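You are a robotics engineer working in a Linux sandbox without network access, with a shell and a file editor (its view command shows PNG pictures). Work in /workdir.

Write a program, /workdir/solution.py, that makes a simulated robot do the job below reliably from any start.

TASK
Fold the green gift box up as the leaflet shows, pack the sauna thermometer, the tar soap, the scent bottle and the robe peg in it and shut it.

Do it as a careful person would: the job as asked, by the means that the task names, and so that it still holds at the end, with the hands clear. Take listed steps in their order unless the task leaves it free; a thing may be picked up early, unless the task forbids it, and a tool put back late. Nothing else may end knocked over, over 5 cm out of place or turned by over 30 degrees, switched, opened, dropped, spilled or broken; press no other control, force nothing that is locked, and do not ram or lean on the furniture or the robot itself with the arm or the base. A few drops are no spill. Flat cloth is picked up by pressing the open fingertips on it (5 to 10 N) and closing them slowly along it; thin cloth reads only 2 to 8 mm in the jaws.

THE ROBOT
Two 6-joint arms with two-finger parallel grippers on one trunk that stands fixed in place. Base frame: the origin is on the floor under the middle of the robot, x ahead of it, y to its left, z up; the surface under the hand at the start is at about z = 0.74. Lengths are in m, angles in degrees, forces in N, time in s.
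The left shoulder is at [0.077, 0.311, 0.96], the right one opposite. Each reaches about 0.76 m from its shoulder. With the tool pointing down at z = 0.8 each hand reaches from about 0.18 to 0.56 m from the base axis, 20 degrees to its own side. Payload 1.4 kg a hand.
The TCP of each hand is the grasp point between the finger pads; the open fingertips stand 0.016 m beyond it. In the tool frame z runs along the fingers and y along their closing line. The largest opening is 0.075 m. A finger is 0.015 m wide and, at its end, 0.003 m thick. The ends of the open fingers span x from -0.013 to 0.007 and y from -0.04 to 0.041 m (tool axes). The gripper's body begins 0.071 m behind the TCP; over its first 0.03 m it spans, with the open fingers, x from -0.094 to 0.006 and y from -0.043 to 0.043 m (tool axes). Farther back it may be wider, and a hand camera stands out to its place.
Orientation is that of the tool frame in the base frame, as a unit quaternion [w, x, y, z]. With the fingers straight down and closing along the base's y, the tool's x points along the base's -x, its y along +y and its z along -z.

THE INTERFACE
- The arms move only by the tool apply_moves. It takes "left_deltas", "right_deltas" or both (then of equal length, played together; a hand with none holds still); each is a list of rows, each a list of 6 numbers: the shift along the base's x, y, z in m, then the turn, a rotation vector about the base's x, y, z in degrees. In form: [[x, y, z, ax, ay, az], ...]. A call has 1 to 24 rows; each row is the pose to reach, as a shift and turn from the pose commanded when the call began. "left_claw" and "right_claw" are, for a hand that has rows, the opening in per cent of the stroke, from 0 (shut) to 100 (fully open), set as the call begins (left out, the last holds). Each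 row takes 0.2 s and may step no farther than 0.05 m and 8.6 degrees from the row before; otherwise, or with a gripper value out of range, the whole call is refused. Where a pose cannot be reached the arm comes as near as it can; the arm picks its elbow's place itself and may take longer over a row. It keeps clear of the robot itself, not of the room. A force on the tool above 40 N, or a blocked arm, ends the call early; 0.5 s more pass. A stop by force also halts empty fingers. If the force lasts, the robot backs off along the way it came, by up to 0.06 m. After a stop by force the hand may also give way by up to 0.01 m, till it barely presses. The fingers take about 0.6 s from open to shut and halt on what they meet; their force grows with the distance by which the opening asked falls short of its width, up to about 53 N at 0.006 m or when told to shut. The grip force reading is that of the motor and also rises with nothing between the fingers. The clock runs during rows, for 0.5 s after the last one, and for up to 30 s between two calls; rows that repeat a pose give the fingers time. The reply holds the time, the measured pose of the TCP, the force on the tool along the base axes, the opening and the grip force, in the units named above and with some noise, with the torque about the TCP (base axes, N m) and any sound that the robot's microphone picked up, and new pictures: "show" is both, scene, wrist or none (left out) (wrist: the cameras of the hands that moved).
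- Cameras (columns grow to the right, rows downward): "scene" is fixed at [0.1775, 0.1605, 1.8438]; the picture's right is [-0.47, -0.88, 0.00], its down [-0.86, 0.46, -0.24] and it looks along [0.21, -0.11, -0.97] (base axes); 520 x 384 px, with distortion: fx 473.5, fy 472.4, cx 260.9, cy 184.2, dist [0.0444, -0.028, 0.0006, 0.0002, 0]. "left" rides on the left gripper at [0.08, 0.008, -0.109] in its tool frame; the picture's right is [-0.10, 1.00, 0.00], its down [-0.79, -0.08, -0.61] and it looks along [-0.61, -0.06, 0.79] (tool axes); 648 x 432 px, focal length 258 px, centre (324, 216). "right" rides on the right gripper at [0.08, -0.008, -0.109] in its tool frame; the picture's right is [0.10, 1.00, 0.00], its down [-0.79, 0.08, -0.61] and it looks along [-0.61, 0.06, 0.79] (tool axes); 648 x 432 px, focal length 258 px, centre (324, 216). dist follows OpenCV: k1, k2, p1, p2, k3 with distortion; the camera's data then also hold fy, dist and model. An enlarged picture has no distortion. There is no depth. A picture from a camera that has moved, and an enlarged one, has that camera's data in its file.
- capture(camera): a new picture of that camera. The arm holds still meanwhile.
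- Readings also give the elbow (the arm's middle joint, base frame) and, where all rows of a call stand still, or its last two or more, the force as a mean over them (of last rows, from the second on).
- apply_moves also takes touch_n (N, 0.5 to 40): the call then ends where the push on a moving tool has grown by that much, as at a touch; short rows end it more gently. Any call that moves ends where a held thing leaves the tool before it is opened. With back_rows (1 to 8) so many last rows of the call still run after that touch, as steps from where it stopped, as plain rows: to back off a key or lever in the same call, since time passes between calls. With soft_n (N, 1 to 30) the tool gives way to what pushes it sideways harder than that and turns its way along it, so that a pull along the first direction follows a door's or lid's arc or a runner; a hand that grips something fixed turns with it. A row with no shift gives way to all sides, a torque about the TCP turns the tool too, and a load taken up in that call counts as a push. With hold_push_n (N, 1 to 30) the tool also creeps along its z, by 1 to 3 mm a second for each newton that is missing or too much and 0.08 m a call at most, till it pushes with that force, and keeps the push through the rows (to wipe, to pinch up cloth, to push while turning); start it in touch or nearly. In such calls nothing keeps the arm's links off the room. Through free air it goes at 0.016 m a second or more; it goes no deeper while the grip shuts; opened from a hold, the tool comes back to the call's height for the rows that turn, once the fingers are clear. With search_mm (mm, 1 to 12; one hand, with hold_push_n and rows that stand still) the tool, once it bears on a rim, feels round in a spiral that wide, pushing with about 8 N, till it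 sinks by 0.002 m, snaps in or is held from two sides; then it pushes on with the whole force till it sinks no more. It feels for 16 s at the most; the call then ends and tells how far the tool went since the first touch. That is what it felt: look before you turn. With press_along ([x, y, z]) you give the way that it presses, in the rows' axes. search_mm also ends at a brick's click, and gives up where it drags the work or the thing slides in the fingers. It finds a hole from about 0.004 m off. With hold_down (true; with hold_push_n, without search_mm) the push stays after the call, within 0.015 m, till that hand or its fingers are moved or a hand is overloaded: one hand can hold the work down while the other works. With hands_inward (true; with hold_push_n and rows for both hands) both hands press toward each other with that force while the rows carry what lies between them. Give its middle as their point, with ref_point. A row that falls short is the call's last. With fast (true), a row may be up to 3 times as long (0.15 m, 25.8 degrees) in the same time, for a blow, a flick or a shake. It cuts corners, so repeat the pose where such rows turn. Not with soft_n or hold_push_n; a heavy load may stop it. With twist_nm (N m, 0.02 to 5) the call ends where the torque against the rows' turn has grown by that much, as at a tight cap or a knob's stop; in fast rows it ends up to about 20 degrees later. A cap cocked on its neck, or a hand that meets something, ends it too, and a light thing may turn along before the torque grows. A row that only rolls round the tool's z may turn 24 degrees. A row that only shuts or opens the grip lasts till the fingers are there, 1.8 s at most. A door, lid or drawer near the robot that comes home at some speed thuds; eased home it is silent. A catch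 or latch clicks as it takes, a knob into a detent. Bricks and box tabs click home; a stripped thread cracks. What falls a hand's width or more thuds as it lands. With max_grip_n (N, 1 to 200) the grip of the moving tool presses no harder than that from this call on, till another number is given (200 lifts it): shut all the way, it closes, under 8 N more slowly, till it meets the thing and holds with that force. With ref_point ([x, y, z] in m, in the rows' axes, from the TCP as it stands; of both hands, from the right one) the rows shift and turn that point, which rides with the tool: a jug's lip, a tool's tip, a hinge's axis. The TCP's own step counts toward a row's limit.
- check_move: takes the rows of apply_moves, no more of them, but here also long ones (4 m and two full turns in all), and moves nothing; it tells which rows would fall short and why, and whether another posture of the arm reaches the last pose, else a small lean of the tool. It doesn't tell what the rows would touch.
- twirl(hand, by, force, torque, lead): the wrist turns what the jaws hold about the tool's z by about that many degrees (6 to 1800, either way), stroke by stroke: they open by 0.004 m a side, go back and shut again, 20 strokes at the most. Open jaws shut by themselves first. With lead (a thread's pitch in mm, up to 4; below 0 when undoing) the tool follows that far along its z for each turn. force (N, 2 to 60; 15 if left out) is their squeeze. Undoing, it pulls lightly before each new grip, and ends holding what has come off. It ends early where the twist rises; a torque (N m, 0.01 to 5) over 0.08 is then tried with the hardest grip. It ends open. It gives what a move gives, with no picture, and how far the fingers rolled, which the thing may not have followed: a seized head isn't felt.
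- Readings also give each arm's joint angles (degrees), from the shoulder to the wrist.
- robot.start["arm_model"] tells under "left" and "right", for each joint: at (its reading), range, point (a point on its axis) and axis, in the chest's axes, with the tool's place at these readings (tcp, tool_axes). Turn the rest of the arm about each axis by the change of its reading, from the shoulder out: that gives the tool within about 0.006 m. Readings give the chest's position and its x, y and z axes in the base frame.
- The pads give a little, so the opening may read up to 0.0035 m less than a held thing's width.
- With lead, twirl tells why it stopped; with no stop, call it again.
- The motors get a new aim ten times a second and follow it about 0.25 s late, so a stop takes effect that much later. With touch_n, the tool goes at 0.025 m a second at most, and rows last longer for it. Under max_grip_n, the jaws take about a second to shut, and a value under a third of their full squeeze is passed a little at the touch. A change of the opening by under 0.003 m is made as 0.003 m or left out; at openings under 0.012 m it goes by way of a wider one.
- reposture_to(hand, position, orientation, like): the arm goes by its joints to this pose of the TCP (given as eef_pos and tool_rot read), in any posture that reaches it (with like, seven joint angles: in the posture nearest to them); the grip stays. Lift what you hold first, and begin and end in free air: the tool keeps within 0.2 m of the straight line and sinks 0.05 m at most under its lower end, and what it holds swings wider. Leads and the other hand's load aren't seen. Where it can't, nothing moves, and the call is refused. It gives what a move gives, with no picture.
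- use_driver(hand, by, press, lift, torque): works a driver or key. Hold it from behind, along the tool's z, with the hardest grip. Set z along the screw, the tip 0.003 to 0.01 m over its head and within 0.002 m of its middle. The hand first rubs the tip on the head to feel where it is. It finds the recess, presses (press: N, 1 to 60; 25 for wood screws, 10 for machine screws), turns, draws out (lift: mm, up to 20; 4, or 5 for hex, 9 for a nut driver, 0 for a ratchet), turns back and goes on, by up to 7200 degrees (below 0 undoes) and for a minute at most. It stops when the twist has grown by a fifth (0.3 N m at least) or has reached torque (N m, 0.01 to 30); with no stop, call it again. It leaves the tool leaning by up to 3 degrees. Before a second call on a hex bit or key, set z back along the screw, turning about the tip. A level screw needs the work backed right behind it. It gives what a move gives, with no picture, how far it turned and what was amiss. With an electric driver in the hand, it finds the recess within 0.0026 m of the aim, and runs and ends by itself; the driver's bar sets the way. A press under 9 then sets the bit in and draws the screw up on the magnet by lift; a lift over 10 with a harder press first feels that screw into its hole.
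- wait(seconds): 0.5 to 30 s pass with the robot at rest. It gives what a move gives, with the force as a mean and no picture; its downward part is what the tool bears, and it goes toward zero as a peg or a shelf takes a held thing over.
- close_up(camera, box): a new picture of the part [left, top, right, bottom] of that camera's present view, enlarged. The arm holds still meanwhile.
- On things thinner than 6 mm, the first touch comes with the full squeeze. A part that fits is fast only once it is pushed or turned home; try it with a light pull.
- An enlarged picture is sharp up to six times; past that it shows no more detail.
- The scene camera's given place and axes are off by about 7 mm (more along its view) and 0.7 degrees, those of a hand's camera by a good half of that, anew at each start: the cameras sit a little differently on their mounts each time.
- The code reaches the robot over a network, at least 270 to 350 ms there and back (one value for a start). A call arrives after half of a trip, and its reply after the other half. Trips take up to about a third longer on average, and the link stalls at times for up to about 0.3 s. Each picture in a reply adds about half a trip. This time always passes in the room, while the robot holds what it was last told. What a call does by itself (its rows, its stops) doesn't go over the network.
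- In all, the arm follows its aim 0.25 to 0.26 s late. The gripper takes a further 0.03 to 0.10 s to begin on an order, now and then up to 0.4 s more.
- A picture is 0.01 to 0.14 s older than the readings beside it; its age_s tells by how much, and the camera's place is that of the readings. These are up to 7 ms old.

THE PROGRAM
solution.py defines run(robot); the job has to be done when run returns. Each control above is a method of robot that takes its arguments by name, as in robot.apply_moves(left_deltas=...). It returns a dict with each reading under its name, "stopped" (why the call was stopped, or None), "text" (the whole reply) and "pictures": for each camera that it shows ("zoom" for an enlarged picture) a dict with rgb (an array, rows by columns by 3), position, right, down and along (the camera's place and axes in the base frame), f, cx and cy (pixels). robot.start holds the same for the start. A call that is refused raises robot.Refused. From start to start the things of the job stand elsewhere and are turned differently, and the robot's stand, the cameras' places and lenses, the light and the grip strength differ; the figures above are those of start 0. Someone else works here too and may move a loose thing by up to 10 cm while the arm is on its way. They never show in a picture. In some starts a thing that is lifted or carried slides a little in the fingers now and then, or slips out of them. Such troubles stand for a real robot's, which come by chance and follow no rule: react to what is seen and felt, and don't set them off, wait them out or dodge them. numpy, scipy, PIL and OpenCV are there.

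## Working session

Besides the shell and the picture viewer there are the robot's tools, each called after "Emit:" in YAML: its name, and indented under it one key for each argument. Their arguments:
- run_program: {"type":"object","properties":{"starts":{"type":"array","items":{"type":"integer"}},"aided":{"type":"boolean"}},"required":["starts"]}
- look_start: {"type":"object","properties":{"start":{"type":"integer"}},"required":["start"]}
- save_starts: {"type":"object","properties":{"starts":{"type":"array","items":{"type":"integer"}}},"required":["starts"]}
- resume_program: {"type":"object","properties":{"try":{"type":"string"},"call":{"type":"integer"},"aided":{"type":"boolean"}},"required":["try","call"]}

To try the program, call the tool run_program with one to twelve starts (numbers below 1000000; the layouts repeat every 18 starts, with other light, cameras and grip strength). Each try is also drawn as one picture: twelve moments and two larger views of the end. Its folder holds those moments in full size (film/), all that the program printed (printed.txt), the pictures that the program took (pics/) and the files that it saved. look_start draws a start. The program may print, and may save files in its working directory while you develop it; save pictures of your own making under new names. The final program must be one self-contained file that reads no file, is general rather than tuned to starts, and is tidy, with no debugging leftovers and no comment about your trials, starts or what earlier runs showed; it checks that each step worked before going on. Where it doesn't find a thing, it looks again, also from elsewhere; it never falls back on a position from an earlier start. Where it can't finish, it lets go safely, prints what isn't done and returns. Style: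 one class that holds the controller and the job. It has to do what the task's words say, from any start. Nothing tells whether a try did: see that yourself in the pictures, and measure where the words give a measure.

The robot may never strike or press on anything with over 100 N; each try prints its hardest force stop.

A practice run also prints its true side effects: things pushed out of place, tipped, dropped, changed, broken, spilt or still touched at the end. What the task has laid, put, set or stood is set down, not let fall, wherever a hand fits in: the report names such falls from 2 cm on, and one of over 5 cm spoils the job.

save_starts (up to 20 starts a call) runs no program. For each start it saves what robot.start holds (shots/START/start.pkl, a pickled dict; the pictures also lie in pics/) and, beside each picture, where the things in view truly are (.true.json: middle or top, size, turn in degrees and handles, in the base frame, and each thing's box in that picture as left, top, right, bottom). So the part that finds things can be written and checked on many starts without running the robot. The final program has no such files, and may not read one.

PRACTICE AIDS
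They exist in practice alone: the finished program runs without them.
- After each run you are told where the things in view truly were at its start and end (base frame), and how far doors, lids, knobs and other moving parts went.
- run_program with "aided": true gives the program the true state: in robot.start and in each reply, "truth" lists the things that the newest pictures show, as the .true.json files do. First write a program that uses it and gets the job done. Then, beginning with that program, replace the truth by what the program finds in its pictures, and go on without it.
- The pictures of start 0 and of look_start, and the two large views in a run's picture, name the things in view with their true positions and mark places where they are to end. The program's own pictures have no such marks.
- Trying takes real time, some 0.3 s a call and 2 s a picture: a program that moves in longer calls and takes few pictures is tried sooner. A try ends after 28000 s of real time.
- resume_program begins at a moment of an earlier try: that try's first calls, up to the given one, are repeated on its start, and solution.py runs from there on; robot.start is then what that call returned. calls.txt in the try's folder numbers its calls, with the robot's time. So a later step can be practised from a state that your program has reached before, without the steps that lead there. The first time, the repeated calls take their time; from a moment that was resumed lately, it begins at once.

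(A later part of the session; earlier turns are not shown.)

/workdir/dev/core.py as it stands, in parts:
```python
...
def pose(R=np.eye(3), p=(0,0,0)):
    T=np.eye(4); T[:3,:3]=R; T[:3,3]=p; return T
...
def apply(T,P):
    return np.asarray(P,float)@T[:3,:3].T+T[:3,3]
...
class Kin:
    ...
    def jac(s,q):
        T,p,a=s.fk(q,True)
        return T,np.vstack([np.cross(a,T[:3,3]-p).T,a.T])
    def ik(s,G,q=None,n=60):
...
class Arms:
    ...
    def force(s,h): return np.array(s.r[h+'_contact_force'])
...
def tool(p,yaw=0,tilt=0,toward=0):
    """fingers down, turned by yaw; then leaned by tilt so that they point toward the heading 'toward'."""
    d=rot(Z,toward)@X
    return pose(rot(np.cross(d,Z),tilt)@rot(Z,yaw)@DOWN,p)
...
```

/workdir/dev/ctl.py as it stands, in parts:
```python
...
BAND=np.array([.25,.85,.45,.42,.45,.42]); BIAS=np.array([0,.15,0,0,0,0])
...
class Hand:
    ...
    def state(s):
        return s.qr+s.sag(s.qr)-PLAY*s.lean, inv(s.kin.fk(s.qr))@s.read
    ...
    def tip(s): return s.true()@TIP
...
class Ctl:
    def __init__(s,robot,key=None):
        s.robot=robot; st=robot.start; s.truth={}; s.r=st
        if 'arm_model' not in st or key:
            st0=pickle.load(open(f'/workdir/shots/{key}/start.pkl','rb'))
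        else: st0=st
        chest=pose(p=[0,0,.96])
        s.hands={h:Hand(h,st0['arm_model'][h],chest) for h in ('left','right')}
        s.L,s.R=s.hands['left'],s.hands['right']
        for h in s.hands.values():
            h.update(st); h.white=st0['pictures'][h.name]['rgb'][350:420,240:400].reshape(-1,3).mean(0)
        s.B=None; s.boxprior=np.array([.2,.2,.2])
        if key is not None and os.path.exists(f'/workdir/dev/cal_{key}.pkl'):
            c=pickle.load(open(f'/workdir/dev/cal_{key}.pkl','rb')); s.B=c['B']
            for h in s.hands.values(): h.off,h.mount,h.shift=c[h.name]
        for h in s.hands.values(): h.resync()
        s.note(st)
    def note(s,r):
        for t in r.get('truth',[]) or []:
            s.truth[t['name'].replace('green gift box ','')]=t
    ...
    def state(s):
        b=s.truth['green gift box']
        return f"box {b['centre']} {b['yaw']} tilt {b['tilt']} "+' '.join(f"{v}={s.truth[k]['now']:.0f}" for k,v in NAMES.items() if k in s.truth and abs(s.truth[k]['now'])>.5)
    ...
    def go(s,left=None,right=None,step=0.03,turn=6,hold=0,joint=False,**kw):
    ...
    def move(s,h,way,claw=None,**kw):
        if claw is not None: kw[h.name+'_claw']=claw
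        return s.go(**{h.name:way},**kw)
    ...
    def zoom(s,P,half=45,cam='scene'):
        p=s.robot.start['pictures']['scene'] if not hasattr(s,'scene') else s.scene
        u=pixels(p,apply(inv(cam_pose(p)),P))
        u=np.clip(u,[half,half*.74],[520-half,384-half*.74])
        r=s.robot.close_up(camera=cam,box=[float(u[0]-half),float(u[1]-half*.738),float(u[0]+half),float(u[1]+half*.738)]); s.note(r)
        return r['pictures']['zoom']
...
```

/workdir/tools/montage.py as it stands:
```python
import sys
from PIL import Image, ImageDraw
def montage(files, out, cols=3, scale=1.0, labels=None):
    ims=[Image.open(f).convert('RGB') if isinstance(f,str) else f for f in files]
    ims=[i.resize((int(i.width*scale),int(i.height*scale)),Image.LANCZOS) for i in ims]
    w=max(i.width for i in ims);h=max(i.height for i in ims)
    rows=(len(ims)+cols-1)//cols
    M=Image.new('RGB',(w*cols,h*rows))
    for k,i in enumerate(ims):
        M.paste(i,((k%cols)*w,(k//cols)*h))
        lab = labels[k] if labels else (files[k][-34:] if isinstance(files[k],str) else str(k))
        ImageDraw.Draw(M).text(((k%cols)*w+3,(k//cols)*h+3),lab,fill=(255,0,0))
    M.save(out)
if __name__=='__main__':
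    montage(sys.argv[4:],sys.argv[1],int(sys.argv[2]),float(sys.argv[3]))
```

Emit:
run_program:
  starts: [0]
  aided: true

```text
start 0: the program ran to its end; ended at 212 s after 97 calls; force stops 0; side effects: none; picture: runs/009_start0/film.png
truly, at the start (base frame, m): green gift box middle [0.347, 0.009, 0.741], turned -166.0 degrees; sauna thermometer middle [0.52, 0.206, 0.752], turned 115.0 degrees; green gift box inside top [0.348, 0.008, 0.743], turned -166.0 degrees; tar soap middle [0.466, 0.365, 0.752], turned -55.0 degrees; scent bottle middle [0.255, -0.38, 0.752], turned -120.0 degrees; robe peg middle [0.385, -0.379, 0.755], turned 104.0 degrees; green gift box lid middle [0.396, -0.191, 0.741], turned to 0.0 degrees (shut 90.0, open 0.0); green gift box right lid wing middle [0.285, -0.222, 0.741], turned to 0.0 degrees (shut 90.0, open 0.0); green gift box back wall middle [0.372, -0.094, 0.741], turned to -0.0 degrees (shut 90.0, open 0.0); green gift box right back ear middle [0.25, -0.123, 0.741], turned to 0.0 degrees (shut 90.0, open 0.0); green gift box lid flap middle [0.419, -0.284, 0.741], turned to 0.0 degrees (shut 90.0, open 0.0); green gift box left lid wing middle [0.509, -0.167, 0.741], turned to 0.0 degrees (shut 90.0, open 0.0); green gift box left back ear middle [0.494, -0.063, 0.741], turned to 0.0 degrees (shut 90.0, open 0.0); green gift box right side middle [0.225, -0.021, 0.741], turned to 0.0 degrees (shut 90.0, open 0.0); green gift box left side middle [0.469, 0.039, 0.741], turned to 0.0 degrees (shut 90.0, open 0.0); green gift box front wall middle [0.322, 0.112, 0.741], turned to -0.0 degrees (shut 90.0, open 0.0)
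truly, at the end (base frame, m): green gift box middle [0.347, 0.009, 0.742], turned -166.0 degrees; sauna thermometer middle [0.52, 0.206, 0.752], turned 115.0 degrees; green gift box inside top [0.348, 0.008, 0.743], turned -166.0 degrees; tar soap middle [0.466, 0.365, 0.752], turned -55.0 degrees; scent bottle middle [0.255, -0.38, 0.752], turned -120.0 degrees; robe peg middle [0.385, -0.379, 0.755], turned 104.0 degrees; green gift box lid flap middle [0.419, -0.284, 0.742], turned to -0.0 degrees (shut 90.0, open 0.0); green gift box right lid wing middle [0.285, -0.222, 0.742], turned to 0.0 degrees (shut 90.0, open 0.0); green gift box lid middle [0.396, -0.191, 0.741], turned to 0.0 degrees (shut 90.0, open 0.0); green gift box inner wall middle [0.309, 0.165, 0.742], turned to 0.1 degrees (shut 90.0, open 0.0); green gift box wall top middle [0.316, 0.139, 0.742], turned to -0.0 degrees (shut 90.0, open 0.0); green gift box left front ear middle [0.444, 0.143, 0.742], turned to -0.0 degrees (shut 90.0, open 0.0); green gift box right back ear middle [0.25, -0.123, 0.742], turned to 0.0 degrees (shut 90.0, open 0.0); green gift box front wall middle [0.322, 0.112, 0.742], turned to -0.0 degrees (shut 90.0, open 0.0); green gift box left lid wing middle [0.509, -0.167, 0.742], turned to 0.0 degrees (shut 90.0, open 0.0); green gift box back wall middle [0.372, -0.094, 0.741], turned to 0.0 degrees (shut 90.0, open 0.0)
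truly, parts that move: green gift box lid turns from 90 (shut) to 0 (open) degrees: 0 at the start, 0 to 0 on the way, 0 at the end; green gift box right lid wing turns from 90 (shut) to 0 (open) degrees: 0 at the start, 0 to 0 on the way, 0 at the end; green gift box back wall turns from 90 (shut) to 0 (open) degrees: -0 at the start, -0 to -0 on the way, 0 at the end; green gift box right back ear turns from 90 (shut) to 0 (open) degrees: 0 at the start, 0 to 0 on the way, 0 at the end; green gift box lid flap turns from 90 (shut) to 0 (open) degrees: 0 at the start, 0 to 0 on the way, -0 at the end; green gift box left lid wing turns from 90 (shut) to 0 (open) degrees: 0 at the start, 0 to 0 on the way, 0 at the end; green gift box left back ear turns from 90 (shut) to 0 (open) degrees: 0 at the start, 0 to 0 on the way, 0 at the end; green gift box right side turns from 90 (shut) to 0 (open) degrees: 0 at the start, 0 to 0 on the way, 0 at the end
left [ 0.23  0.34  0.13 -1.73  2.47  0.64  1.42  2.31 -7.65 -0.2   0.15 -0.14 -6.14 -3.42  3.44]
right [ 0.32  0.38 -0.04  1.1   0.74 -1.75 -1.45 -1.15 -2.72  0.17  0.2  -0.03  7.1  -0.06 -0.18]
box shift [-0.1 -0.   0. ] cost 73.1 mean res [0.51 0.57 0.53 0.09 0.13 0.11]
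right [0, 0, 0] [(6.9, 2.1), (3.0, 3.9), (2.6, 6.3), (1.6, 10.9)]
right [0, 0.3, 0] [(5.7, 1.6), (1.2, 5.2), (0.9, 6.9), (-0.1, 13.5)]
right [0, 0.35, 0] [(5.6, 0.9), (-1.7, 3.7), (-2.1, 6.3), (-3.0, 10.5)]
left [0, 0, 0] [(6.4, 2.0), (3.4, 5.1), (3.1, 6.2), (2.5, 10.6)]
left [0, -0.16, 0] [(5.2, 2.1), (3.1, 7.4), (2.7, 11.1), (2.3, 21.0)]
left [0, -0.21, 0] [(4.7, 1.0), (0.4, 6.9), (0.1, 11.4), (-0.2, 22.7)]
```

```bash
cd /workdir; cp runs/009*/cal_0.pkl dev/; cat > dev/x1.py <<'EOF'
import sys; sys.path.insert(0,'/workdir/dev')
from ctl import *
def run(robot):
    C=Ctl(robot,'0'); L,R=C.L,C.R; B=C.B; yaw=-166
    def W(x,y,z): return apply(B,[x,y,z])
    def rep(tag,h=R):
        print(tag,(apply(inv(B),h.tip[:3,3])*1000).round(1),h.force,C.state())
    C.go(left=tool(W(0,.05,.05),-45),right=tool(W(0,.34,.05),14,40,104),left_claw=0,right_claw=0,joint=True)
    C.zoom(W(0,.2,0),90)
    C.move(L,tool(W(0,.05,-.015),-45),step=.01)
    def T(y,z,t=40): return tool(W(0,y,z),14,t,104)
    C.move(R,T(.335,-.003),step=.01); rep('down')
    for y in (.324,.320,.316,.312):
        C.move(R,T(y,-.003),step=.004); rep(f'in {y}')
    C.zoom(W(0,.31,0))
    for y,z in ((.312,.003),(.311,.008),(.308,.014),(.303,.02),(.296,.025),(.285,.028)):
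        C.move(R,T(y,z),step=.004); rep(f'up {y} {z}')
    C.zoom(W(0,.31,0))
    C.move(R,T(.34,.04),step=.01); rep('back')
    C.zoom(W(0,.31,0)); rep('back')
EOF
cp dev/x1.py solution.py; cat > tools/last.sh <<'EOF'
#!/bin/bash
# montage of the last run's pictures: last.sh pattern cols scale
d=$(ls -d /workdir/runs/*/ | tail -1)
python3 /workdir/tools/montage.py /workdir/view/a.png ${2:-3} ${3:-1} $(ls $d/pics/*${1:-zoom}*.png | grep -v 000_ | tail -${4:-12})
EOF
chmod +x tools/last.sh
```

```text
(no output)
```

Emit:
run_program:
  starts: [0]
  aided: true

```text
start 0: the program ran to its end; ended at 26 s after 18 calls; force stops 0; side effects: wj box is still touched; picture: runs/010_start0/film.png
truly, at the start (base frame, m): green gift box middle [0.347, 0.009, 0.741], turned -166.0 degrees; sauna thermometer middle [0.52, 0.206, 0.752], turned 115.0 degrees; green gift box inside top [0.348, 0.008, 0.743], turned -166.0 degrees; tar soap middle [0.466, 0.365, 0.752], turned -55.0 degrees; scent bottle middle [0.255, -0.38, 0.752], turned -120.0 degrees; robe peg middle [0.385, -0.379, 0.755], turned 104.0 degrees; green gift box lid middle [0.396, -0.191, 0.741], turned to 0.0 degrees (shut 90.0, open 0.0); green gift box right lid wing middle [0.285, -0.222, 0.741], turned to 0.0 degrees (shut 90.0, open 0.0); green gift box back wall middle [0.372, -0.094, 0.741], turned to -0.0 degrees (shut 90.0, open 0.0); green gift box right back ear middle [0.25, -0.123, 0.741], turned to 0.0 degrees (shut 90.0, open 0.0); green gift box lid flap middle [0.419, -0.284, 0.741], turned to 0.0 degrees (shut 90.0, open 0.0); green gift box left lid wing middle [0.509, -0.167, 0.741], turned to 0.0 degrees (shut 90.0, open 0.0); green gift box left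 back ear middle [0.494, -0.063, 0.741], turned to 0.0 degrees (shut 90.0, open 0.0); green gift box right side middle [0.225, -0.021, 0.741], turned to 0.0 degrees (shut 90.0, open 0.0); green gift box left side middle [0.469, 0.039, 0.741], turned to 0.0 degrees (shut 90.0, open 0.0); green gift box front wall middle [0.322, 0.112, 0.741], turned to -0.0 degrees (shut 90.0, open 0.0)
truly, at the end (base frame, m): green gift box middle [0.347, 0.009, 0.741], turned -166.0 degrees; sauna thermometer middle [0.52, 0.206, 0.752], turned 115.0 degrees; green gift box inside top [0.348, 0.008, 0.743], turned -166.0 degrees; tar soap middle [0.466, 0.365, 0.752], turned -55.0 degrees; scent bottle middle [0.255, -0.38, 0.752], turned -120.0 degrees; robe peg middle [0.385, -0.379, 0.755], turned 104.0 degrees; green gift box back wall middle [0.372, -0.093, 0.741], turned to 0.0 degrees (shut 90.0, open 0.0); green gift box lid flap middle [0.419, -0.284, 0.741], turned to -0.0 degrees (shut 90.0, open 0.0); green gift box right side middle [0.225, -0.021, 0.742], turned to 0.0 degrees (shut 90.0, open 0.0); green gift box right back ear middle [0.25, -0.123, 0.742], turned to 0.0 degrees (shut 90.0, open 0.0); green gift box left side middle [0.469, 0.039, 0.741], turned to 0.0 degrees (shut 90.0, open 0.0); green gift box left back ear middle [0.494, -0.063, 0.742], turned to 0.0 degrees (shut 90.0, open 0.0); green gift box lid middle [0.396, -0.191, 0.742], turned to -0.0 degrees (shut 90.0, open 0.0); green gift box front wall middle [0.322, 0.112, 0.741], turned to -0.0 degrees (shut 90.0, open 0.0); green gift box wall top middle [0.316, 0.139, 0.742], turned to -0.0 degrees (shut 90.0, open 0.0); green gift box left lid wing middle [0.509, -0.167, 0.742], turned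 to -0.0 degrees (shut 90.0, open 0.0)
truly, parts that move: green gift box lid turns from 90 (shut) to 0 (open) degrees: 0 at the start, 0 to 0 on the way, -0 at the end; green gift box right lid wing turns from 90 (shut) to 0 (open) degrees: 0 at the start, 0 to 0 on the way, 0 at the end; green gift box back wall turns from 90 (shut) to 0 (open) degrees: -0 at the start, -0 to -0 on the way, 0 at the end; green gift box right back ear turns from 90 (shut) to 0 (open) degrees: 0 at the start, 0 to 0 on the way, 0 at the end; green gift box lid flap turns from 90 (shut) to 0 (open) degrees: 0 at the start, 0 to 0 on the way, -0 at the end; green gift box left lid wing turns from 90 (shut) to 0 (open) degrees: 0 at the start, 0 to 0 on the way, -0 at the end; green gift box left back ear turns from 90 (shut) to 0 (open) degrees: 0 at the start, 0 to 0 on the way, 0 at the end; green gift box right side turns from 90 (shut) to 0 (open) degrees: 0 at the start, 0 to 0 on the way, 0 at the end
down [  1.  334.5  -1.3] [-1.3 -0.5  3.6] box [0.347, 0.009, 0.741] -166.0 tilt 0 
in 0.324 [ -0.9 325.2  -1.1] [ 5.  -3.3 -0.4] box [0.347, 0.009, 0.741] -166.0 tilt 0 
in 0.32 [ -1.3 324.8  -0.7] [ 6.6 -5.3 -2.6] box [0.347, 0.009, 0.741] -166.0 tilt 0 
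in 0.316 [ -1.4 324.3  -0.9] [ 4.6 -5.1  0.5] box [0.347, 0.009, 0.741] -166.0 tilt 0 
in 0.312 [ -1.3 323.8  -0.8] [ 4.3 -5.9  0.8] box [0.347, 0.009, 0.741] -166.0 tilt 0 
up 0.312 0.003 [ -1.3 321.3   2.2] [ 4.4 -2.7 -1.6] box [0.347, 0.009, 0.741] -166.0 tilt 0 
up 0.311 0.008 [  1.8 310.9   7.2] [ 4.2 -1.6 -3.3] box [0.347, 0.009, 0.741] -166.0 tilt 0 
up 0.308 0.014 [  0.4 308.8  14.4] [ 3.7 -1.4 -2.2] box [0.347, 0.009, 0.741] -166.0 tilt 0 
up 0.303 0.02 [  0.8 303.5  19.6] [ 3.9 -1.9 -2.2] box [0.347, 0.009, 0.741] -166.0 tilt 0 
up 0.296 0.025 [  0.5 296.1  24.8] [ 3.9 -1.6 -0.5] box [0.347, 0.009, 0.741] -166.0 tilt 0 
up 0.285 0.028 [  0.6 285.2  28.8] [ 4.2 -1.8 -1.6] box [0.347, 0.009, 0.741] -166.0 tilt 0 
back [  0.9 340.2  41. ] [-5.1  2.8  1. ] box [0.347, 0.009, 0.741] -166.0 tilt 0 
back [  0.9 340.2  41. ] [-5.1  2.8  1. ] box [0.347, 0.009, 0.741] -166.0 tilt 0
```

```bash
cd /workdir; tools/last.sh zoom 2
```

```text
(no output)
```

View /workdir/view/a.png

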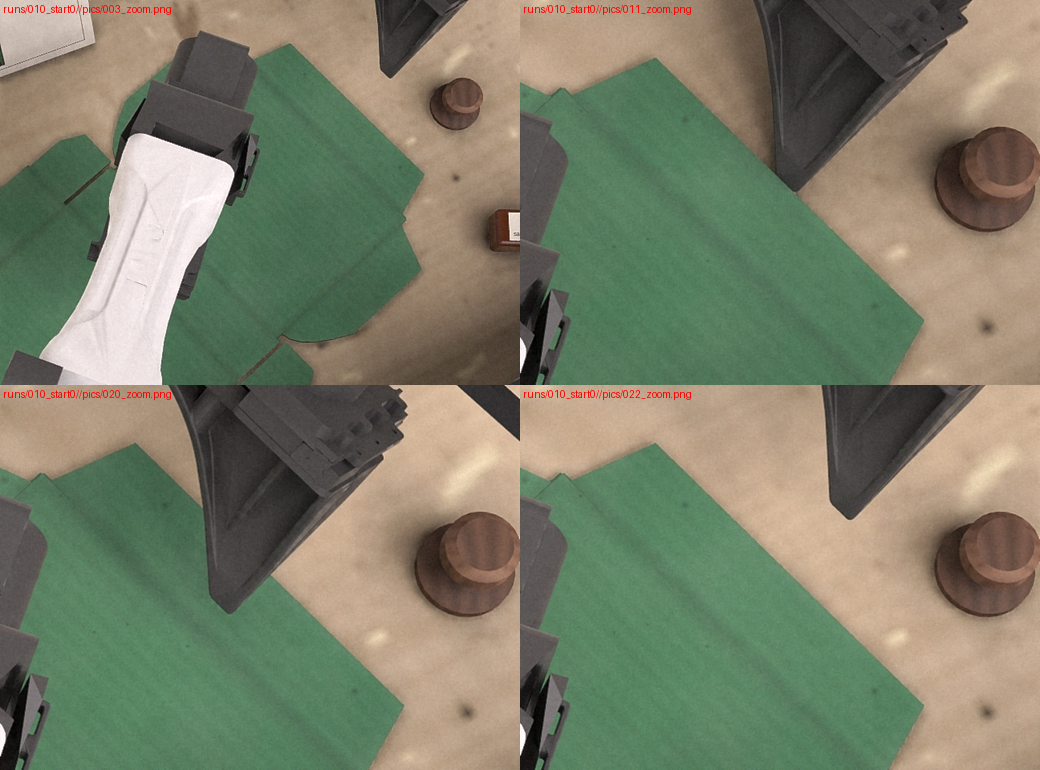

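```bash
cd /workdir; cat > dev/x1.py <<'EOF'
import sys; sys.path.insert(0,'/workdir/dev')
from ctl import *
def run(robot):
    C=Ctl(robot,'0'); L,R=C.L,C.R; B=C.B; yaw=-166
    def W(x,y,z): return apply(B,[x,y,z])
    C.go(left=tool(W(0,.0,.05),-45),right=tool(W(0,.34,.05),14,40,104),left_claw=0,right_claw=0,joint=True)
    C.zoom(W(0,.2,0),90)
    C.move(L,tool(W(0,.0,-.025),-45),step=.01)
    for name,claw,yw,t,o,deep in (('closed',0,14,15,(0,0,0),.012),('closed',0,14,25,(0,0,0),.02),('xside',0,-76,15,(.005,0,0),.012),('xside',0,-76,30,(.005,0,0),.012),
             ('open',100,14,15,(0,-.0375,0),.012),('open',100,14,30,(0,-.0375,0),.012),('open',100,14,45,(0,-.0375,0),.012),('open',100,14,60,(0,-.0375,0),.012),('open',100,14,70,(0,-.0375,0),.012)):
        O=pose(p=o)
        def T(y,z): return tool(W(-.04,y,z),yw,t,104)@inv(O)
        def rep(): 
            p=(apply(inv(B),(R.tip@O)[:3,3])*1000).round(1); return f"[{p[1]} {p[2]} F{(R.force@B[:3,:3])[1]:.0f} a{C.truth['lid flap']['now']:.0f}]"
        try:
            C.move(R,T(.335,.04),claw=claw,joint=True); s=''
            C.move(R,T(.335,-.005),step=.01); s+=rep()
            C.move(R,T(.3224-deep,-.005),step=.004); s+=rep()
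            for z in (.0,.004,.008):
                C.move(R,T(.3224-deep,z),step=.002); s+=rep()
            print(name,t,s,C.state())
            C.move(R,[T(.335,.004),T(.335,.04)],step=.01)
        except RuntimeError as e: print(name,t,e)
    C.zoom(W(0,.31,0))
EOF
cp dev/x1.py solution.py
```

```text
(no output)
```

Emit:
run_program:
  starts: [0]
  aided: true

```text
start 0: the program ran to its end; ended at 97 s after 53 calls; force stops 0; side effects: wj box is still touched; picture: runs/011_start0/film.png
truly, at the start (base frame, m): green gift box middle [0.347, 0.009, 0.741], turned -166.0 degrees; sauna thermometer middle [0.52, 0.206, 0.752], turned 115.0 degrees; green gift box inside top [0.348, 0.008, 0.743], turned -166.0 degrees; tar soap middle [0.466, 0.365, 0.752], turned -55.0 degrees; scent bottle middle [0.255, -0.38, 0.752], turned -120.0 degrees; robe peg middle [0.385, -0.379, 0.755], turned 104.0 degrees; green gift box lid middle [0.396, -0.191, 0.741], turned to 0.0 degrees (shut 90.0, open 0.0); green gift box right lid wing middle [0.285, -0.222, 0.741], turned to 0.0 degrees (shut 90.0, open 0.0); green gift box back wall middle [0.372, -0.094, 0.741], turned to -0.0 degrees (shut 90.0, open 0.0); green gift box right back ear middle [0.25, -0.123, 0.741], turned to 0.0 degrees (shut 90.0, open 0.0); green gift box lid flap middle [0.419, -0.284, 0.741], turned to 0.0 degrees (shut 90.0, open 0.0); green gift box left lid wing middle [0.509, -0.167, 0.741], turned to 0.0 degrees (shut 90.0, open 0.0); green gift box left back ear middle [0.494, -0.063, 0.741], turned to 0.0 degrees (shut 90.0, open 0.0); green gift box right side middle [0.225, -0.021, 0.741], turned to 0.0 degrees (shut 90.0, open 0.0); green gift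 box left side middle [0.469, 0.039, 0.741], turned to 0.0 degrees (shut 90.0, open 0.0); green gift box front wall middle [0.322, 0.112, 0.741], turned to -0.0 degrees (shut 90.0, open 0.0)
truly, at the end (base frame, m): green gift box middle [0.347, 0.009, 0.741], turned -166.0 degrees; sauna thermometer middle [0.52, 0.206, 0.752], turned 115.0 degrees; green gift box inside top [0.348, 0.008, 0.743], turned -166.0 degrees; tar soap middle [0.466, 0.365, 0.752], turned -55.0 degrees; scent bottle middle [0.255, -0.38, 0.752], turned -120.0 degrees; robe peg middle [0.385, -0.379, 0.755], turned 104.0 degrees; green gift box lid flap middle [0.419, -0.284, 0.742], turned to -0.0 degrees (shut 90.0, open 0.0); green gift box back wall middle [0.372, -0.093, 0.741], turned to 0.0 degrees (shut 90.0, open 0.0); green gift box front wall middle [0.322, 0.112, 0.741], turned to 0.0 degrees (shut 90.0, open 0.0); green gift box right side middle [0.225, -0.021, 0.742], turned to 0.0 degrees (shut 90.0, open 0.0); green gift box left side middle [0.469, 0.039, 0.742], turned to 0.0 degrees (shut 90.0, open 0.0); green gift box wall top middle [0.315, 0.139, 0.742], turned to -0.0 degrees (shut 90.0, open 0.0); green gift box lid middle [0.396, -0.191, 0.742], turned to -0.0 degrees (shut 90.0, open 0.0); green gift box left lid wing middle [0.509, -0.166, 0.742], turned to 0.0 degrees (shut 90.0, open 0.0); green gift box right back ear middle [0.25, -0.123, 0.742], turned to 0.0 degrees (shut 90.0, open 0.0); green gift box inner wall middle [0.309, 0.165, 0.742], turned to -0.0 degrees (shut 90.0, open 0.0)
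truly, parts that move: green gift box lid turns from 90 (shut) to 0 (open) degrees: 0 at the start, 0 to 1.2 on the way, -0 at the end; green gift box right lid wing turns from 90 (shut) to 0 (open) degrees: 0 at the start, 0 to 0 on the way, 0 at the end; green gift box back wall turns from 90 (shut) to 0 (open) degrees: -0 at the start, -0 to 1 on the way, 0 at the end; green gift box right back ear turns from 90 (shut) to 0 (open) degrees: 0 at the start, 0 to 0 on the way, 0 at the end; green gift box lid flap turns from 90 (shut) to 0 (open) degrees: 0 at the start, 0 to 0 on the way, -0 at the end; green gift box left lid wing turns from 90 (shut) to 0 (open) degrees: 0 at the start, 0 to 0 on the way, 0 at the end; green gift box left back ear turns from 90 (shut) to 0 (open) degrees: 0 at the start, 0 to 0 on the way, 0 at the end; green gift box right side turns from 90 (shut) to 0 (open) degrees: 0 at the start, 0 to 0 on the way, 0 at the end
closed 15 [334.9 -2.0 F-0 a-0][324.3 -1.5 F6 a-0][324.0 -0.3 F4 a-0][323.9 1.6 F3 a-0][323.8 6.3 F3 a-0] box [0.347, 0.009, 0.741] -166.0 tilt 0 back=1 lid=1
closed 25 [336.0 -1.3 F-0 a-0][323.1 -1.3 F8 a-0][323.0 -1.0 F7 a-0][323.1 0.6 F6 a-0][323.2 4.1 F4 a-0] box [0.347, 0.009, 0.741] -166.0 tilt 0 lid=1
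xside 15 [336.0 0.1 F-1 a-0][322.2 0.4 F5 a-0][317.6 1.9 F1 a-0][312.7 3.7 F3 a-0][309.6 6.7 F1 a-0] box [0.347, 0.009, 0.741] -166.0 tilt 0 
xside 30 [335.8 3.1 F1 a-0][317.3 2.7 F6 a-0][317.3 3.4 F4 a-0][315.8 4.1 F0 a-0][310.8 7.3 F2 a-0] box [0.347, 0.009, 0.741] -166.0 tilt 0 
open 15 [334.8 -1.4 F-1 a-0][322.1 -1.0 F4 a-0][321.8 -0.2 F3 a-0][321.7 2.1 F3 a-0][321.8 7.4 F3 a-0] box [0.347, 0.009, 0.741] -166.0 tilt 0 back=1 lid=1
open 30 [336.1 -0.7 F2 a-0][322.0 -0.4 F6 a-0][322.0 -0.2 F4 a-0][322.1 0.5 F2 a-0][312.1 8.3 F1 a-0] box [0.347, 0.009, 0.741] -166.0 tilt 0 
open 45 [335.5 -0.4 F-0 a-0][322.2 0.1 F7 a-0][322.2 0.1 F5 a-0][322.0 0.6 F5 a-0][310.4 6.7 F1 a-0] box [0.347, 0.009, 0.741] -166.0 tilt 0 
open 60 unreachable right [-15.429   88.7585  10.9883  88.      40.765  -46.4982]
open 70 unreachable right [-17.4584  93.7359   3.7986  88.      35.7023 -56.462 ]
```

```bash
cd /workdir; cat > dev/x1.py <<'EOF'
import sys; sys.path.insert(0,'/workdir/dev')
from ctl import *
def run(robot):
    C=Ctl(robot,'0'); L,R=C.L,C.R; B=C.B; yaw=-166
    def W(x,y,z): return apply(B,[x,y,z])
    def H(z): return tool(W(0.04,.2,z),-60,35,-60)
    C.go(right=tool(W(-.03,.34,.05),14,18,104),right_claw=0,joint=True)
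    C.go(left=H(.05),left_claw=0,joint=True)
    C.zoom(W(0,.25,0),70)
    C.move(L,H(-.025),step=.01)
    def T(y,z,t=18): return tool(W(-.04,y,z),14,t,104)
    def rep(tag): 
        p=(apply(inv(B),R.tip[:3,3])*1000).round(1); print(tag,p,(R.force@B[:3,:3]).round(1),C.state())
    C.move(R,T(.335,-.005),step=.01)
    C.move(R,T(.305,-.005),step=.004); rep('in')
    for y,z in ((.305,.002),(.305,.008),(.305,.014),(.305,.02),(.30,.022),(.295,.022),(.29,.022),(.283,.025)):
        C.move(R,T(y,z),step=.003); rep((y,z))
    C.zoom(W(0,.3,0))
    C.move(R,T(.34,.03),step=.01); rep('back')
    C.r=robot.wait(seconds=5); C.note(C.r); rep('5s')
    C.zoom(W(0,.3,0))
EOF
cp dev/x1.py solution.py
```

```text
(no output)
```

Emit:
run_program:
  starts: [0]
  aided: true

```text
start 0: the program ran to its end; ended at 37 s after 19 calls; force stops 0; side effects: wj box lid is still touched; picture: runs/012_start0/film.png
truly, at the start (base frame, m): green gift box middle [0.347, 0.009, 0.741], turned -166.0 degrees; sauna thermometer middle [0.52, 0.206, 0.752], turned 115.0 degrees; green gift box inside top [0.348, 0.008, 0.743], turned -166.0 degrees; tar soap middle [0.466, 0.365, 0.752], turned -55.0 degrees; scent bottle middle [0.255, -0.38, 0.752], turned -120.0 degrees; robe peg middle [0.385, -0.379, 0.755], turned 104.0 degrees; green gift box lid middle [0.396, -0.191, 0.741], turned to 0.0 degrees (shut 90.0, open 0.0); green gift box right lid wing middle [0.285, -0.222, 0.741], turned to 0.0 degrees (shut 90.0, open 0.0); green gift box back wall middle [0.372, -0.094, 0.741], turned to -0.0 degrees (shut 90.0, open 0.0); green gift box right back ear middle [0.25, -0.123, 0.741], turned to 0.0 degrees (shut 90.0, open 0.0); green gift box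 lid flap middle [0.419, -0.284, 0.741], turned to 0.0 degrees (shut 90.0, open 0.0); green gift box left lid wing middle [0.509, -0.167, 0.741], turned to 0.0 degrees (shut 90.0, open 0.0); green gift box left back ear middle [0.494, -0.063, 0.741], turned to 0.0 degrees (shut 90.0, open 0.0); green gift box right side middle [0.225, -0.021, 0.741], turned to 0.0 degrees (shut 90.0, open 0.0); green gift box left side middle [0.469, 0.039, 0.741], turned to 0.0 degrees (shut 90.0, open 0.0); green gift box front wall middle [0.322, 0.112, 0.741], turned to -0.0 degrees (shut 90.0, open 0.0)
truly, at the end (base frame, m): green gift box middle [0.352, -0.003, 0.742], turned -166.0 degrees; sauna thermometer middle [0.52, 0.206, 0.752], turned 115.0 degrees; green gift box inside top [0.353, -0.005, 0.743], turned -166.0 degrees; tar soap middle [0.466, 0.365, 0.752], turned -55.0 degrees; scent bottle middle [0.255, -0.38, 0.752], turned -120.0 degrees; robe peg middle [0.385, -0.379, 0.755], turned 104.0 degrees; green gift box lid middle [0.404, -0.203, 0.741], turned to 0.0 degrees (shut 90.0, open 0.0); green gift box lid flap middle [0.427, -0.296, 0.741], turned to 0.0 degrees (shut 90.0, open 0.0); green gift box right lid wing middle [0.292, -0.235, 0.742], turned to 0.1 degrees (shut 90.0, open 0.0); green gift box back wall middle [0.379, -0.106, 0.741], turned to -0.0 degrees (shut 90.0, open 0.0); green gift box right back ear middle [0.257, -0.136, 0.742], turned to 0.0 degrees (shut 90.0, open 0.0); green gift box left lid wing middle [0.516, -0.177, 0.742], turned to 0.0 degrees (shut 90.0, open 0.0); green gift box left back ear middle [0.5, -0.074, 0.742], turned to -0.0 degrees (shut 90.0, open 0.0); green gift box right side middle [0.231, -0.034,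 0.742], turned to 0.0 degrees (shut 90.0, open 0.0); green gift box left side middle [0.474, 0.028, 0.742], turned to 0.0 degrees (shut 90.0, open 0.0); green gift box front wall middle [0.326, 0.099, 0.742], turned to 0.0 degrees (shut 90.0, open 0.0)
truly, parts that move: green gift box lid turns from 90 (shut) to 0 (open) degrees: 0 at the start, 0 to 0 on the way, 0 at the end; green gift box right lid wing turns from 90 (shut) to 0 (open) degrees: 0 at the start, 0 to 0.1 on the way, 0.1 at the end; green gift box back wall turns from 90 (shut) to 0 (open) degrees: -0 at the start, -0 to -0 on the way, -0 at the end; green gift box right back ear turns from 90 (shut) to 0 (open) degrees: 0 at the start, 0 to 0 on the way, 0 at the end; green gift box lid flap turns from 90 (shut) to 0 (open) degrees: 0 at the start, 0 to 0.1 on the way, 0 at the end; green gift box left lid wing turns from 90 (shut) to 0 (open) degrees: 0 at the start, 0 to 0 on the way, 0 at the end; green gift box left back ear turns from 90 (shut) to 0 (open) degrees: 0 at the start, 0 to 0 on the way, -0 at the end; green gift box right side turns from 90 (shut) to 0 (open) degrees: 0 at the start, 0 to 0 on the way, 0 at the end
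in [-43.7 312.4   1.1] [-4.4  3.6  1.4] box [0.352, -0.002, 0.742] -166.0 tilt 0 
(0.305, 0.002) [-39.2 305.    2.9] [-0.9  0.6 -0.6] box [0.352, -0.002, 0.742] -166.0 tilt 0 
(0.305, 0.008) [-37.2 304.1   6.9] [-0.3 -0.7 -2.2] box [0.352, -0.002, 0.742] -166.0 tilt 0 
(0.305, 0.014) [-39.1 304.5  14.5] [ 3.1 -1.  -1.5] box [0.352, -0.003, 0.742] -166.0 tilt 0 
(0.305, 0.02) [-40.4 304.8  20.4] [ 2.  -0.3 -1.7] box [0.352, -0.003, 0.742] -166.0 tilt 0 
(0.3, 0.022) [-39.8 299.6  22.6] [-4.4  2.5 -1.3] box [0.352, -0.003, 0.742] -166.0 tilt 0 
(0.295, 0.022) [-40.2 295.2  22.5] [-0.9  0.9  0.5] box [0.352, -0.003, 0.742] -166.0 tilt 0 
(0.29, 0.022) [-40.7 290.   22.5] [-6.1  2.5 -1.7] box [0.352, -0.003, 0.742] -166.0 tilt 0 
(0.283, 0.025) [-39.7 282.7  25.5] [-3.2  1.2 -1.2] box [0.352, -0.003, 0.742] -166.0 tilt 0 
back [-39.6 340.2  30.6] [ 5.6 -2.5 -0.2] box [0.352, -0.003, 0.742] -166.0 tilt 0 
5s [-39.6 340.2  30.6] [ 5.6 -2.5 -0.2] box [0.352, -0.003, 0.742] -166.0 tilt 0
```

```bash
cd /workdir; tools/last.sh zoom 3
```

```text
(no output)
```

View /workdir/view/a.png

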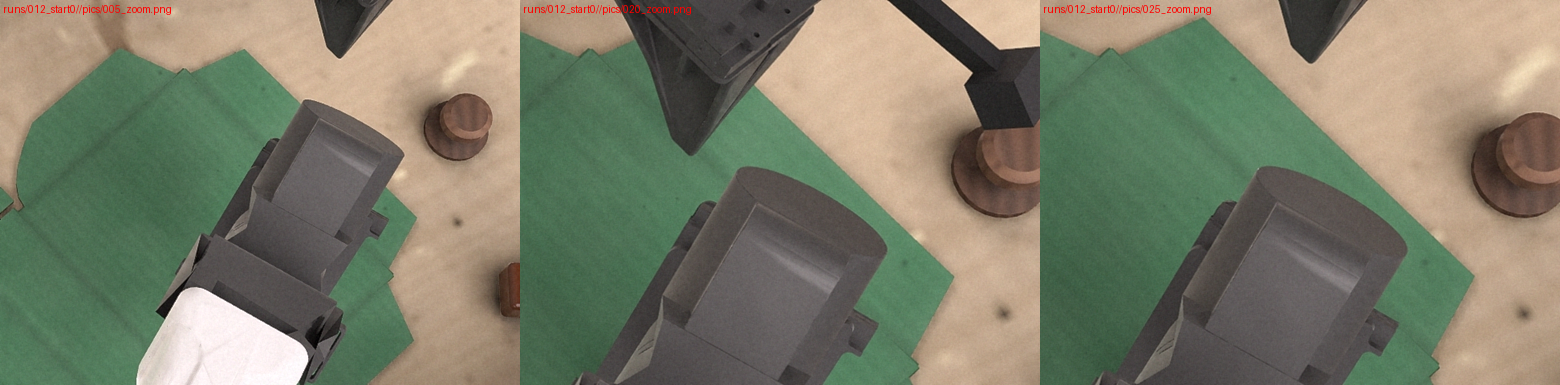

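```bash
cd /workdir
cat > dev/x1.py <<'EOF'
import sys; sys.path.insert(0,'/workdir/dev')
from ctl import *
def run(robot):
    C=Ctl(robot,'0'); L,R=C.L,C.R; B=C.B
    D=[]; rng=np.random.default_rng(0)
    for h,p,yw,t,tw in ((R,[.45,-.45,.74],0,0,0),(R,[.55,-.33,.74],50,25,60),(L,[.3,.4,.74],0,0,0),(L,[.35,.28,.74],-70,25,-90)):
        p=np.array(p); C.move(h,tool(p+[0,0,.08],yw,t,tw),claw=0,joint=True)
        C.move(h,tool(p+[0,0,-.02],yw,t,tw),step=.01)
        for k in range(7):
            C.move(h,tool(p+[*rng.uniform(-.008,.008,2),-.03],yw+rng.uniform(-3,3),t,tw),hold=3)
            qr=h.kin.ik(h.read,h.qr)[0]; qc=h.kin.ik(h.cmd,h.qr)[0]
            J=h.kin.jac(qr)[1]
            D.append((np.radians(qr-qc),J.T@np.r_[C.r[h.name+'_mean force'],C.r[h.name+'_ft_torque']]))
        C.move(h,tool(p+[0,0,.1],yw,t,tw))
    e,t=np.array(D).transpose(1,0,2)
    for j in range(6):
        k=np.polyfit(e[:,j],t[:,j],1); print(j,k,np.corrcoef(e[:,j],t[:,j])[0,1],np.degrees(e[:,j].std()),(e[:,j]@t[:,j])/(e[:,j]@e[:,j]))
EOF
cp dev/x1.py solution.py
```

```text
(no output)
```

Emit:
run_program:
  starts: [0]

```text
start 0: the program ran to its end; ended at 76 s after 40 calls; force stops 0; side effects: none; picture: runs/013_start0/film.png
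truly, at the start (base frame, m): green gift box middle [0.347, 0.009, 0.741], turned -166.0 degrees; sauna thermometer middle [0.52, 0.206, 0.752], turned 115.0 degrees; green gift box inside top [0.348, 0.008, 0.743], turned -166.0 degrees; tar soap middle [0.466, 0.365, 0.752], turned -55.0 degrees; scent bottle middle [0.255, -0.38, 0.752], turned -120.0 degrees; robe peg middle [0.385, -0.379, 0.755], turned 104.0 degrees; green gift box lid middle [0.396, -0.191, 0.741], turned to 0.0 degrees (shut 90.0, open 0.0); green gift box right lid wing middle [0.285, -0.222, 0.741], turned to 0.0 degrees (shut 90.0, open 0.0); green gift box back wall middle [0.372, -0.094, 0.741], turned to -0.0 degrees (shut 90.0, open 0.0); green gift box right back ear middle [0.25, -0.123, 0.741], turned to 0.0 degrees (shut 90.0, open 0.0); green gift box lid flap middle [0.419, -0.284, 0.741], turned to 0.0 degrees (shut 90.0, open 0.0); green gift box left lid wing middle [0.509, -0.167, 0.741], turned to 0.0 degrees (shut 90.0, open 0.0); green gift box left back ear middle [0.494, -0.063, 0.741], turned to 0.0 degrees (shut 90.0, open 0.0); green gift box right side middle [0.225, -0.021, 0.741], turned to 0.0 degrees (shut 90.0, open 0.0); green gift box left side middle [0.469, 0.039, 0.741], turned to 0.0 degrees (shut 90.0, open 0.0); green gift box front wall middle [0.322, 0.112, 0.741], turned to -0.0 degrees (shut 90.0, open 0.0)
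truly, at the end (base frame, m): green gift box middle [0.347, 0.009, 0.741], turned -166.0 degrees; sauna thermometer middle [0.52, 0.206, 0.752], turned 115.0 degrees; green gift box inside top [0.348, 0.008, 0.743], turned -166.0 degrees; tar soap middle [0.466, 0.365, 0.752], turned -55.0 degrees; scent bottle middle [0.255, -0.38, 0.752], turned -120.0 degrees; robe peg middle [0.385, -0.379, 0.755], turned 104.0 degrees; green gift box inner wall middle [0.309, 0.165, 0.741], turned to -0.0 degrees (shut 90.0, open 0.0); green gift box lid flap middle [0.419, -0.284, 0.741], turned to 0.0 degrees (shut 90.0, open 0.0); green gift box wall top middle [0.316, 0.139, 0.741], turned to -0.0 degrees (shut 90.0, open 0.0); green gift box left front ear middle [0.444, 0.143, 0.741], turned to -0.0 degrees (shut 90.0, open 0.0); green gift box front wall middle [0.322, 0.112, 0.741], turned to -0.0 degrees (shut 90.0, open 0.0); green gift box left lid wing middle [0.509, -0.167, 0.741], turned to 0.0 degrees (shut 90.0, open 0.0); green gift box lid middle [0.396, -0.191, 0.741], turned to 0.0 degrees (shut 90.0, open 0.0); green gift box right front ear middle [0.2, 0.084, 0.741], turned to -0.0 degrees (shut 90.0, open 0.0); green gift box left side middle [0.469, 0.039, 0.741], turned to 0.0 degrees (shut 90.0, open 0.0); green gift box left back ear middle [0.494, -0.063, 0.741], turned to 0.0 degrees (shut 90.0, open 0.0)
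truly, parts that move: green gift box lid turns from 90 (shut) to 0 (open) degrees: 0 at the start, 0 to 0 on the way, 0 at the end; green gift box right lid wing turns from 90 (shut) to 0 (open) degrees: 0 at the start, 0 to 0 on the way, 0 at the end; green gift box back wall turns from 90 (shut) to 0 (open) degrees: -0 at the start, -0 to -0 on the way, -0 at the end; green gift box right back ear turns from 90 (shut) to 0 (open) degrees: 0 at the start, 0 to 0 on the way, 0 at the end; green gift box lid flap turns from 90 (shut) to 0 (open) degrees: 0 at the start, 0 to 0 on the way, 0 at the end; green gift box left lid wing turns from 90 (shut) to 0 (open) degrees: 0 at the start, 0 to 0 on the way, 0 at the end; green gift box left back ear turns from 90 (shut) to 0 (open) degrees: 0 at the start, 0 to 0 on the way, 0 at the end; green gift box right side turns from 90 (shut) to 0 (open) degrees: 0 at the start, 0 to 0 on the way, 0 at the end
0 [64.8916 -0.0324] 0.9331378196669095 0.5568380583784777 66.39052619471867
1 [47.7385 -1.8676] 0.6471902224141045 1.0350624508625377 73.52495120219871
2 [114.1059   1.0212] 0.9093664243913302 0.5913592459832481 78.45388793178753
3 [11.6809 -0.0531] 0.42243478316059185 1.8821884709880876 11.223728758122883
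4 [12.5672 -0.005 ] 0.9034025393103994 1.337326378393718 12.588961008365176
5 [7.6072 0.0396] 0.7666812971746805 0.9471428784787927 8.745684417721284
```

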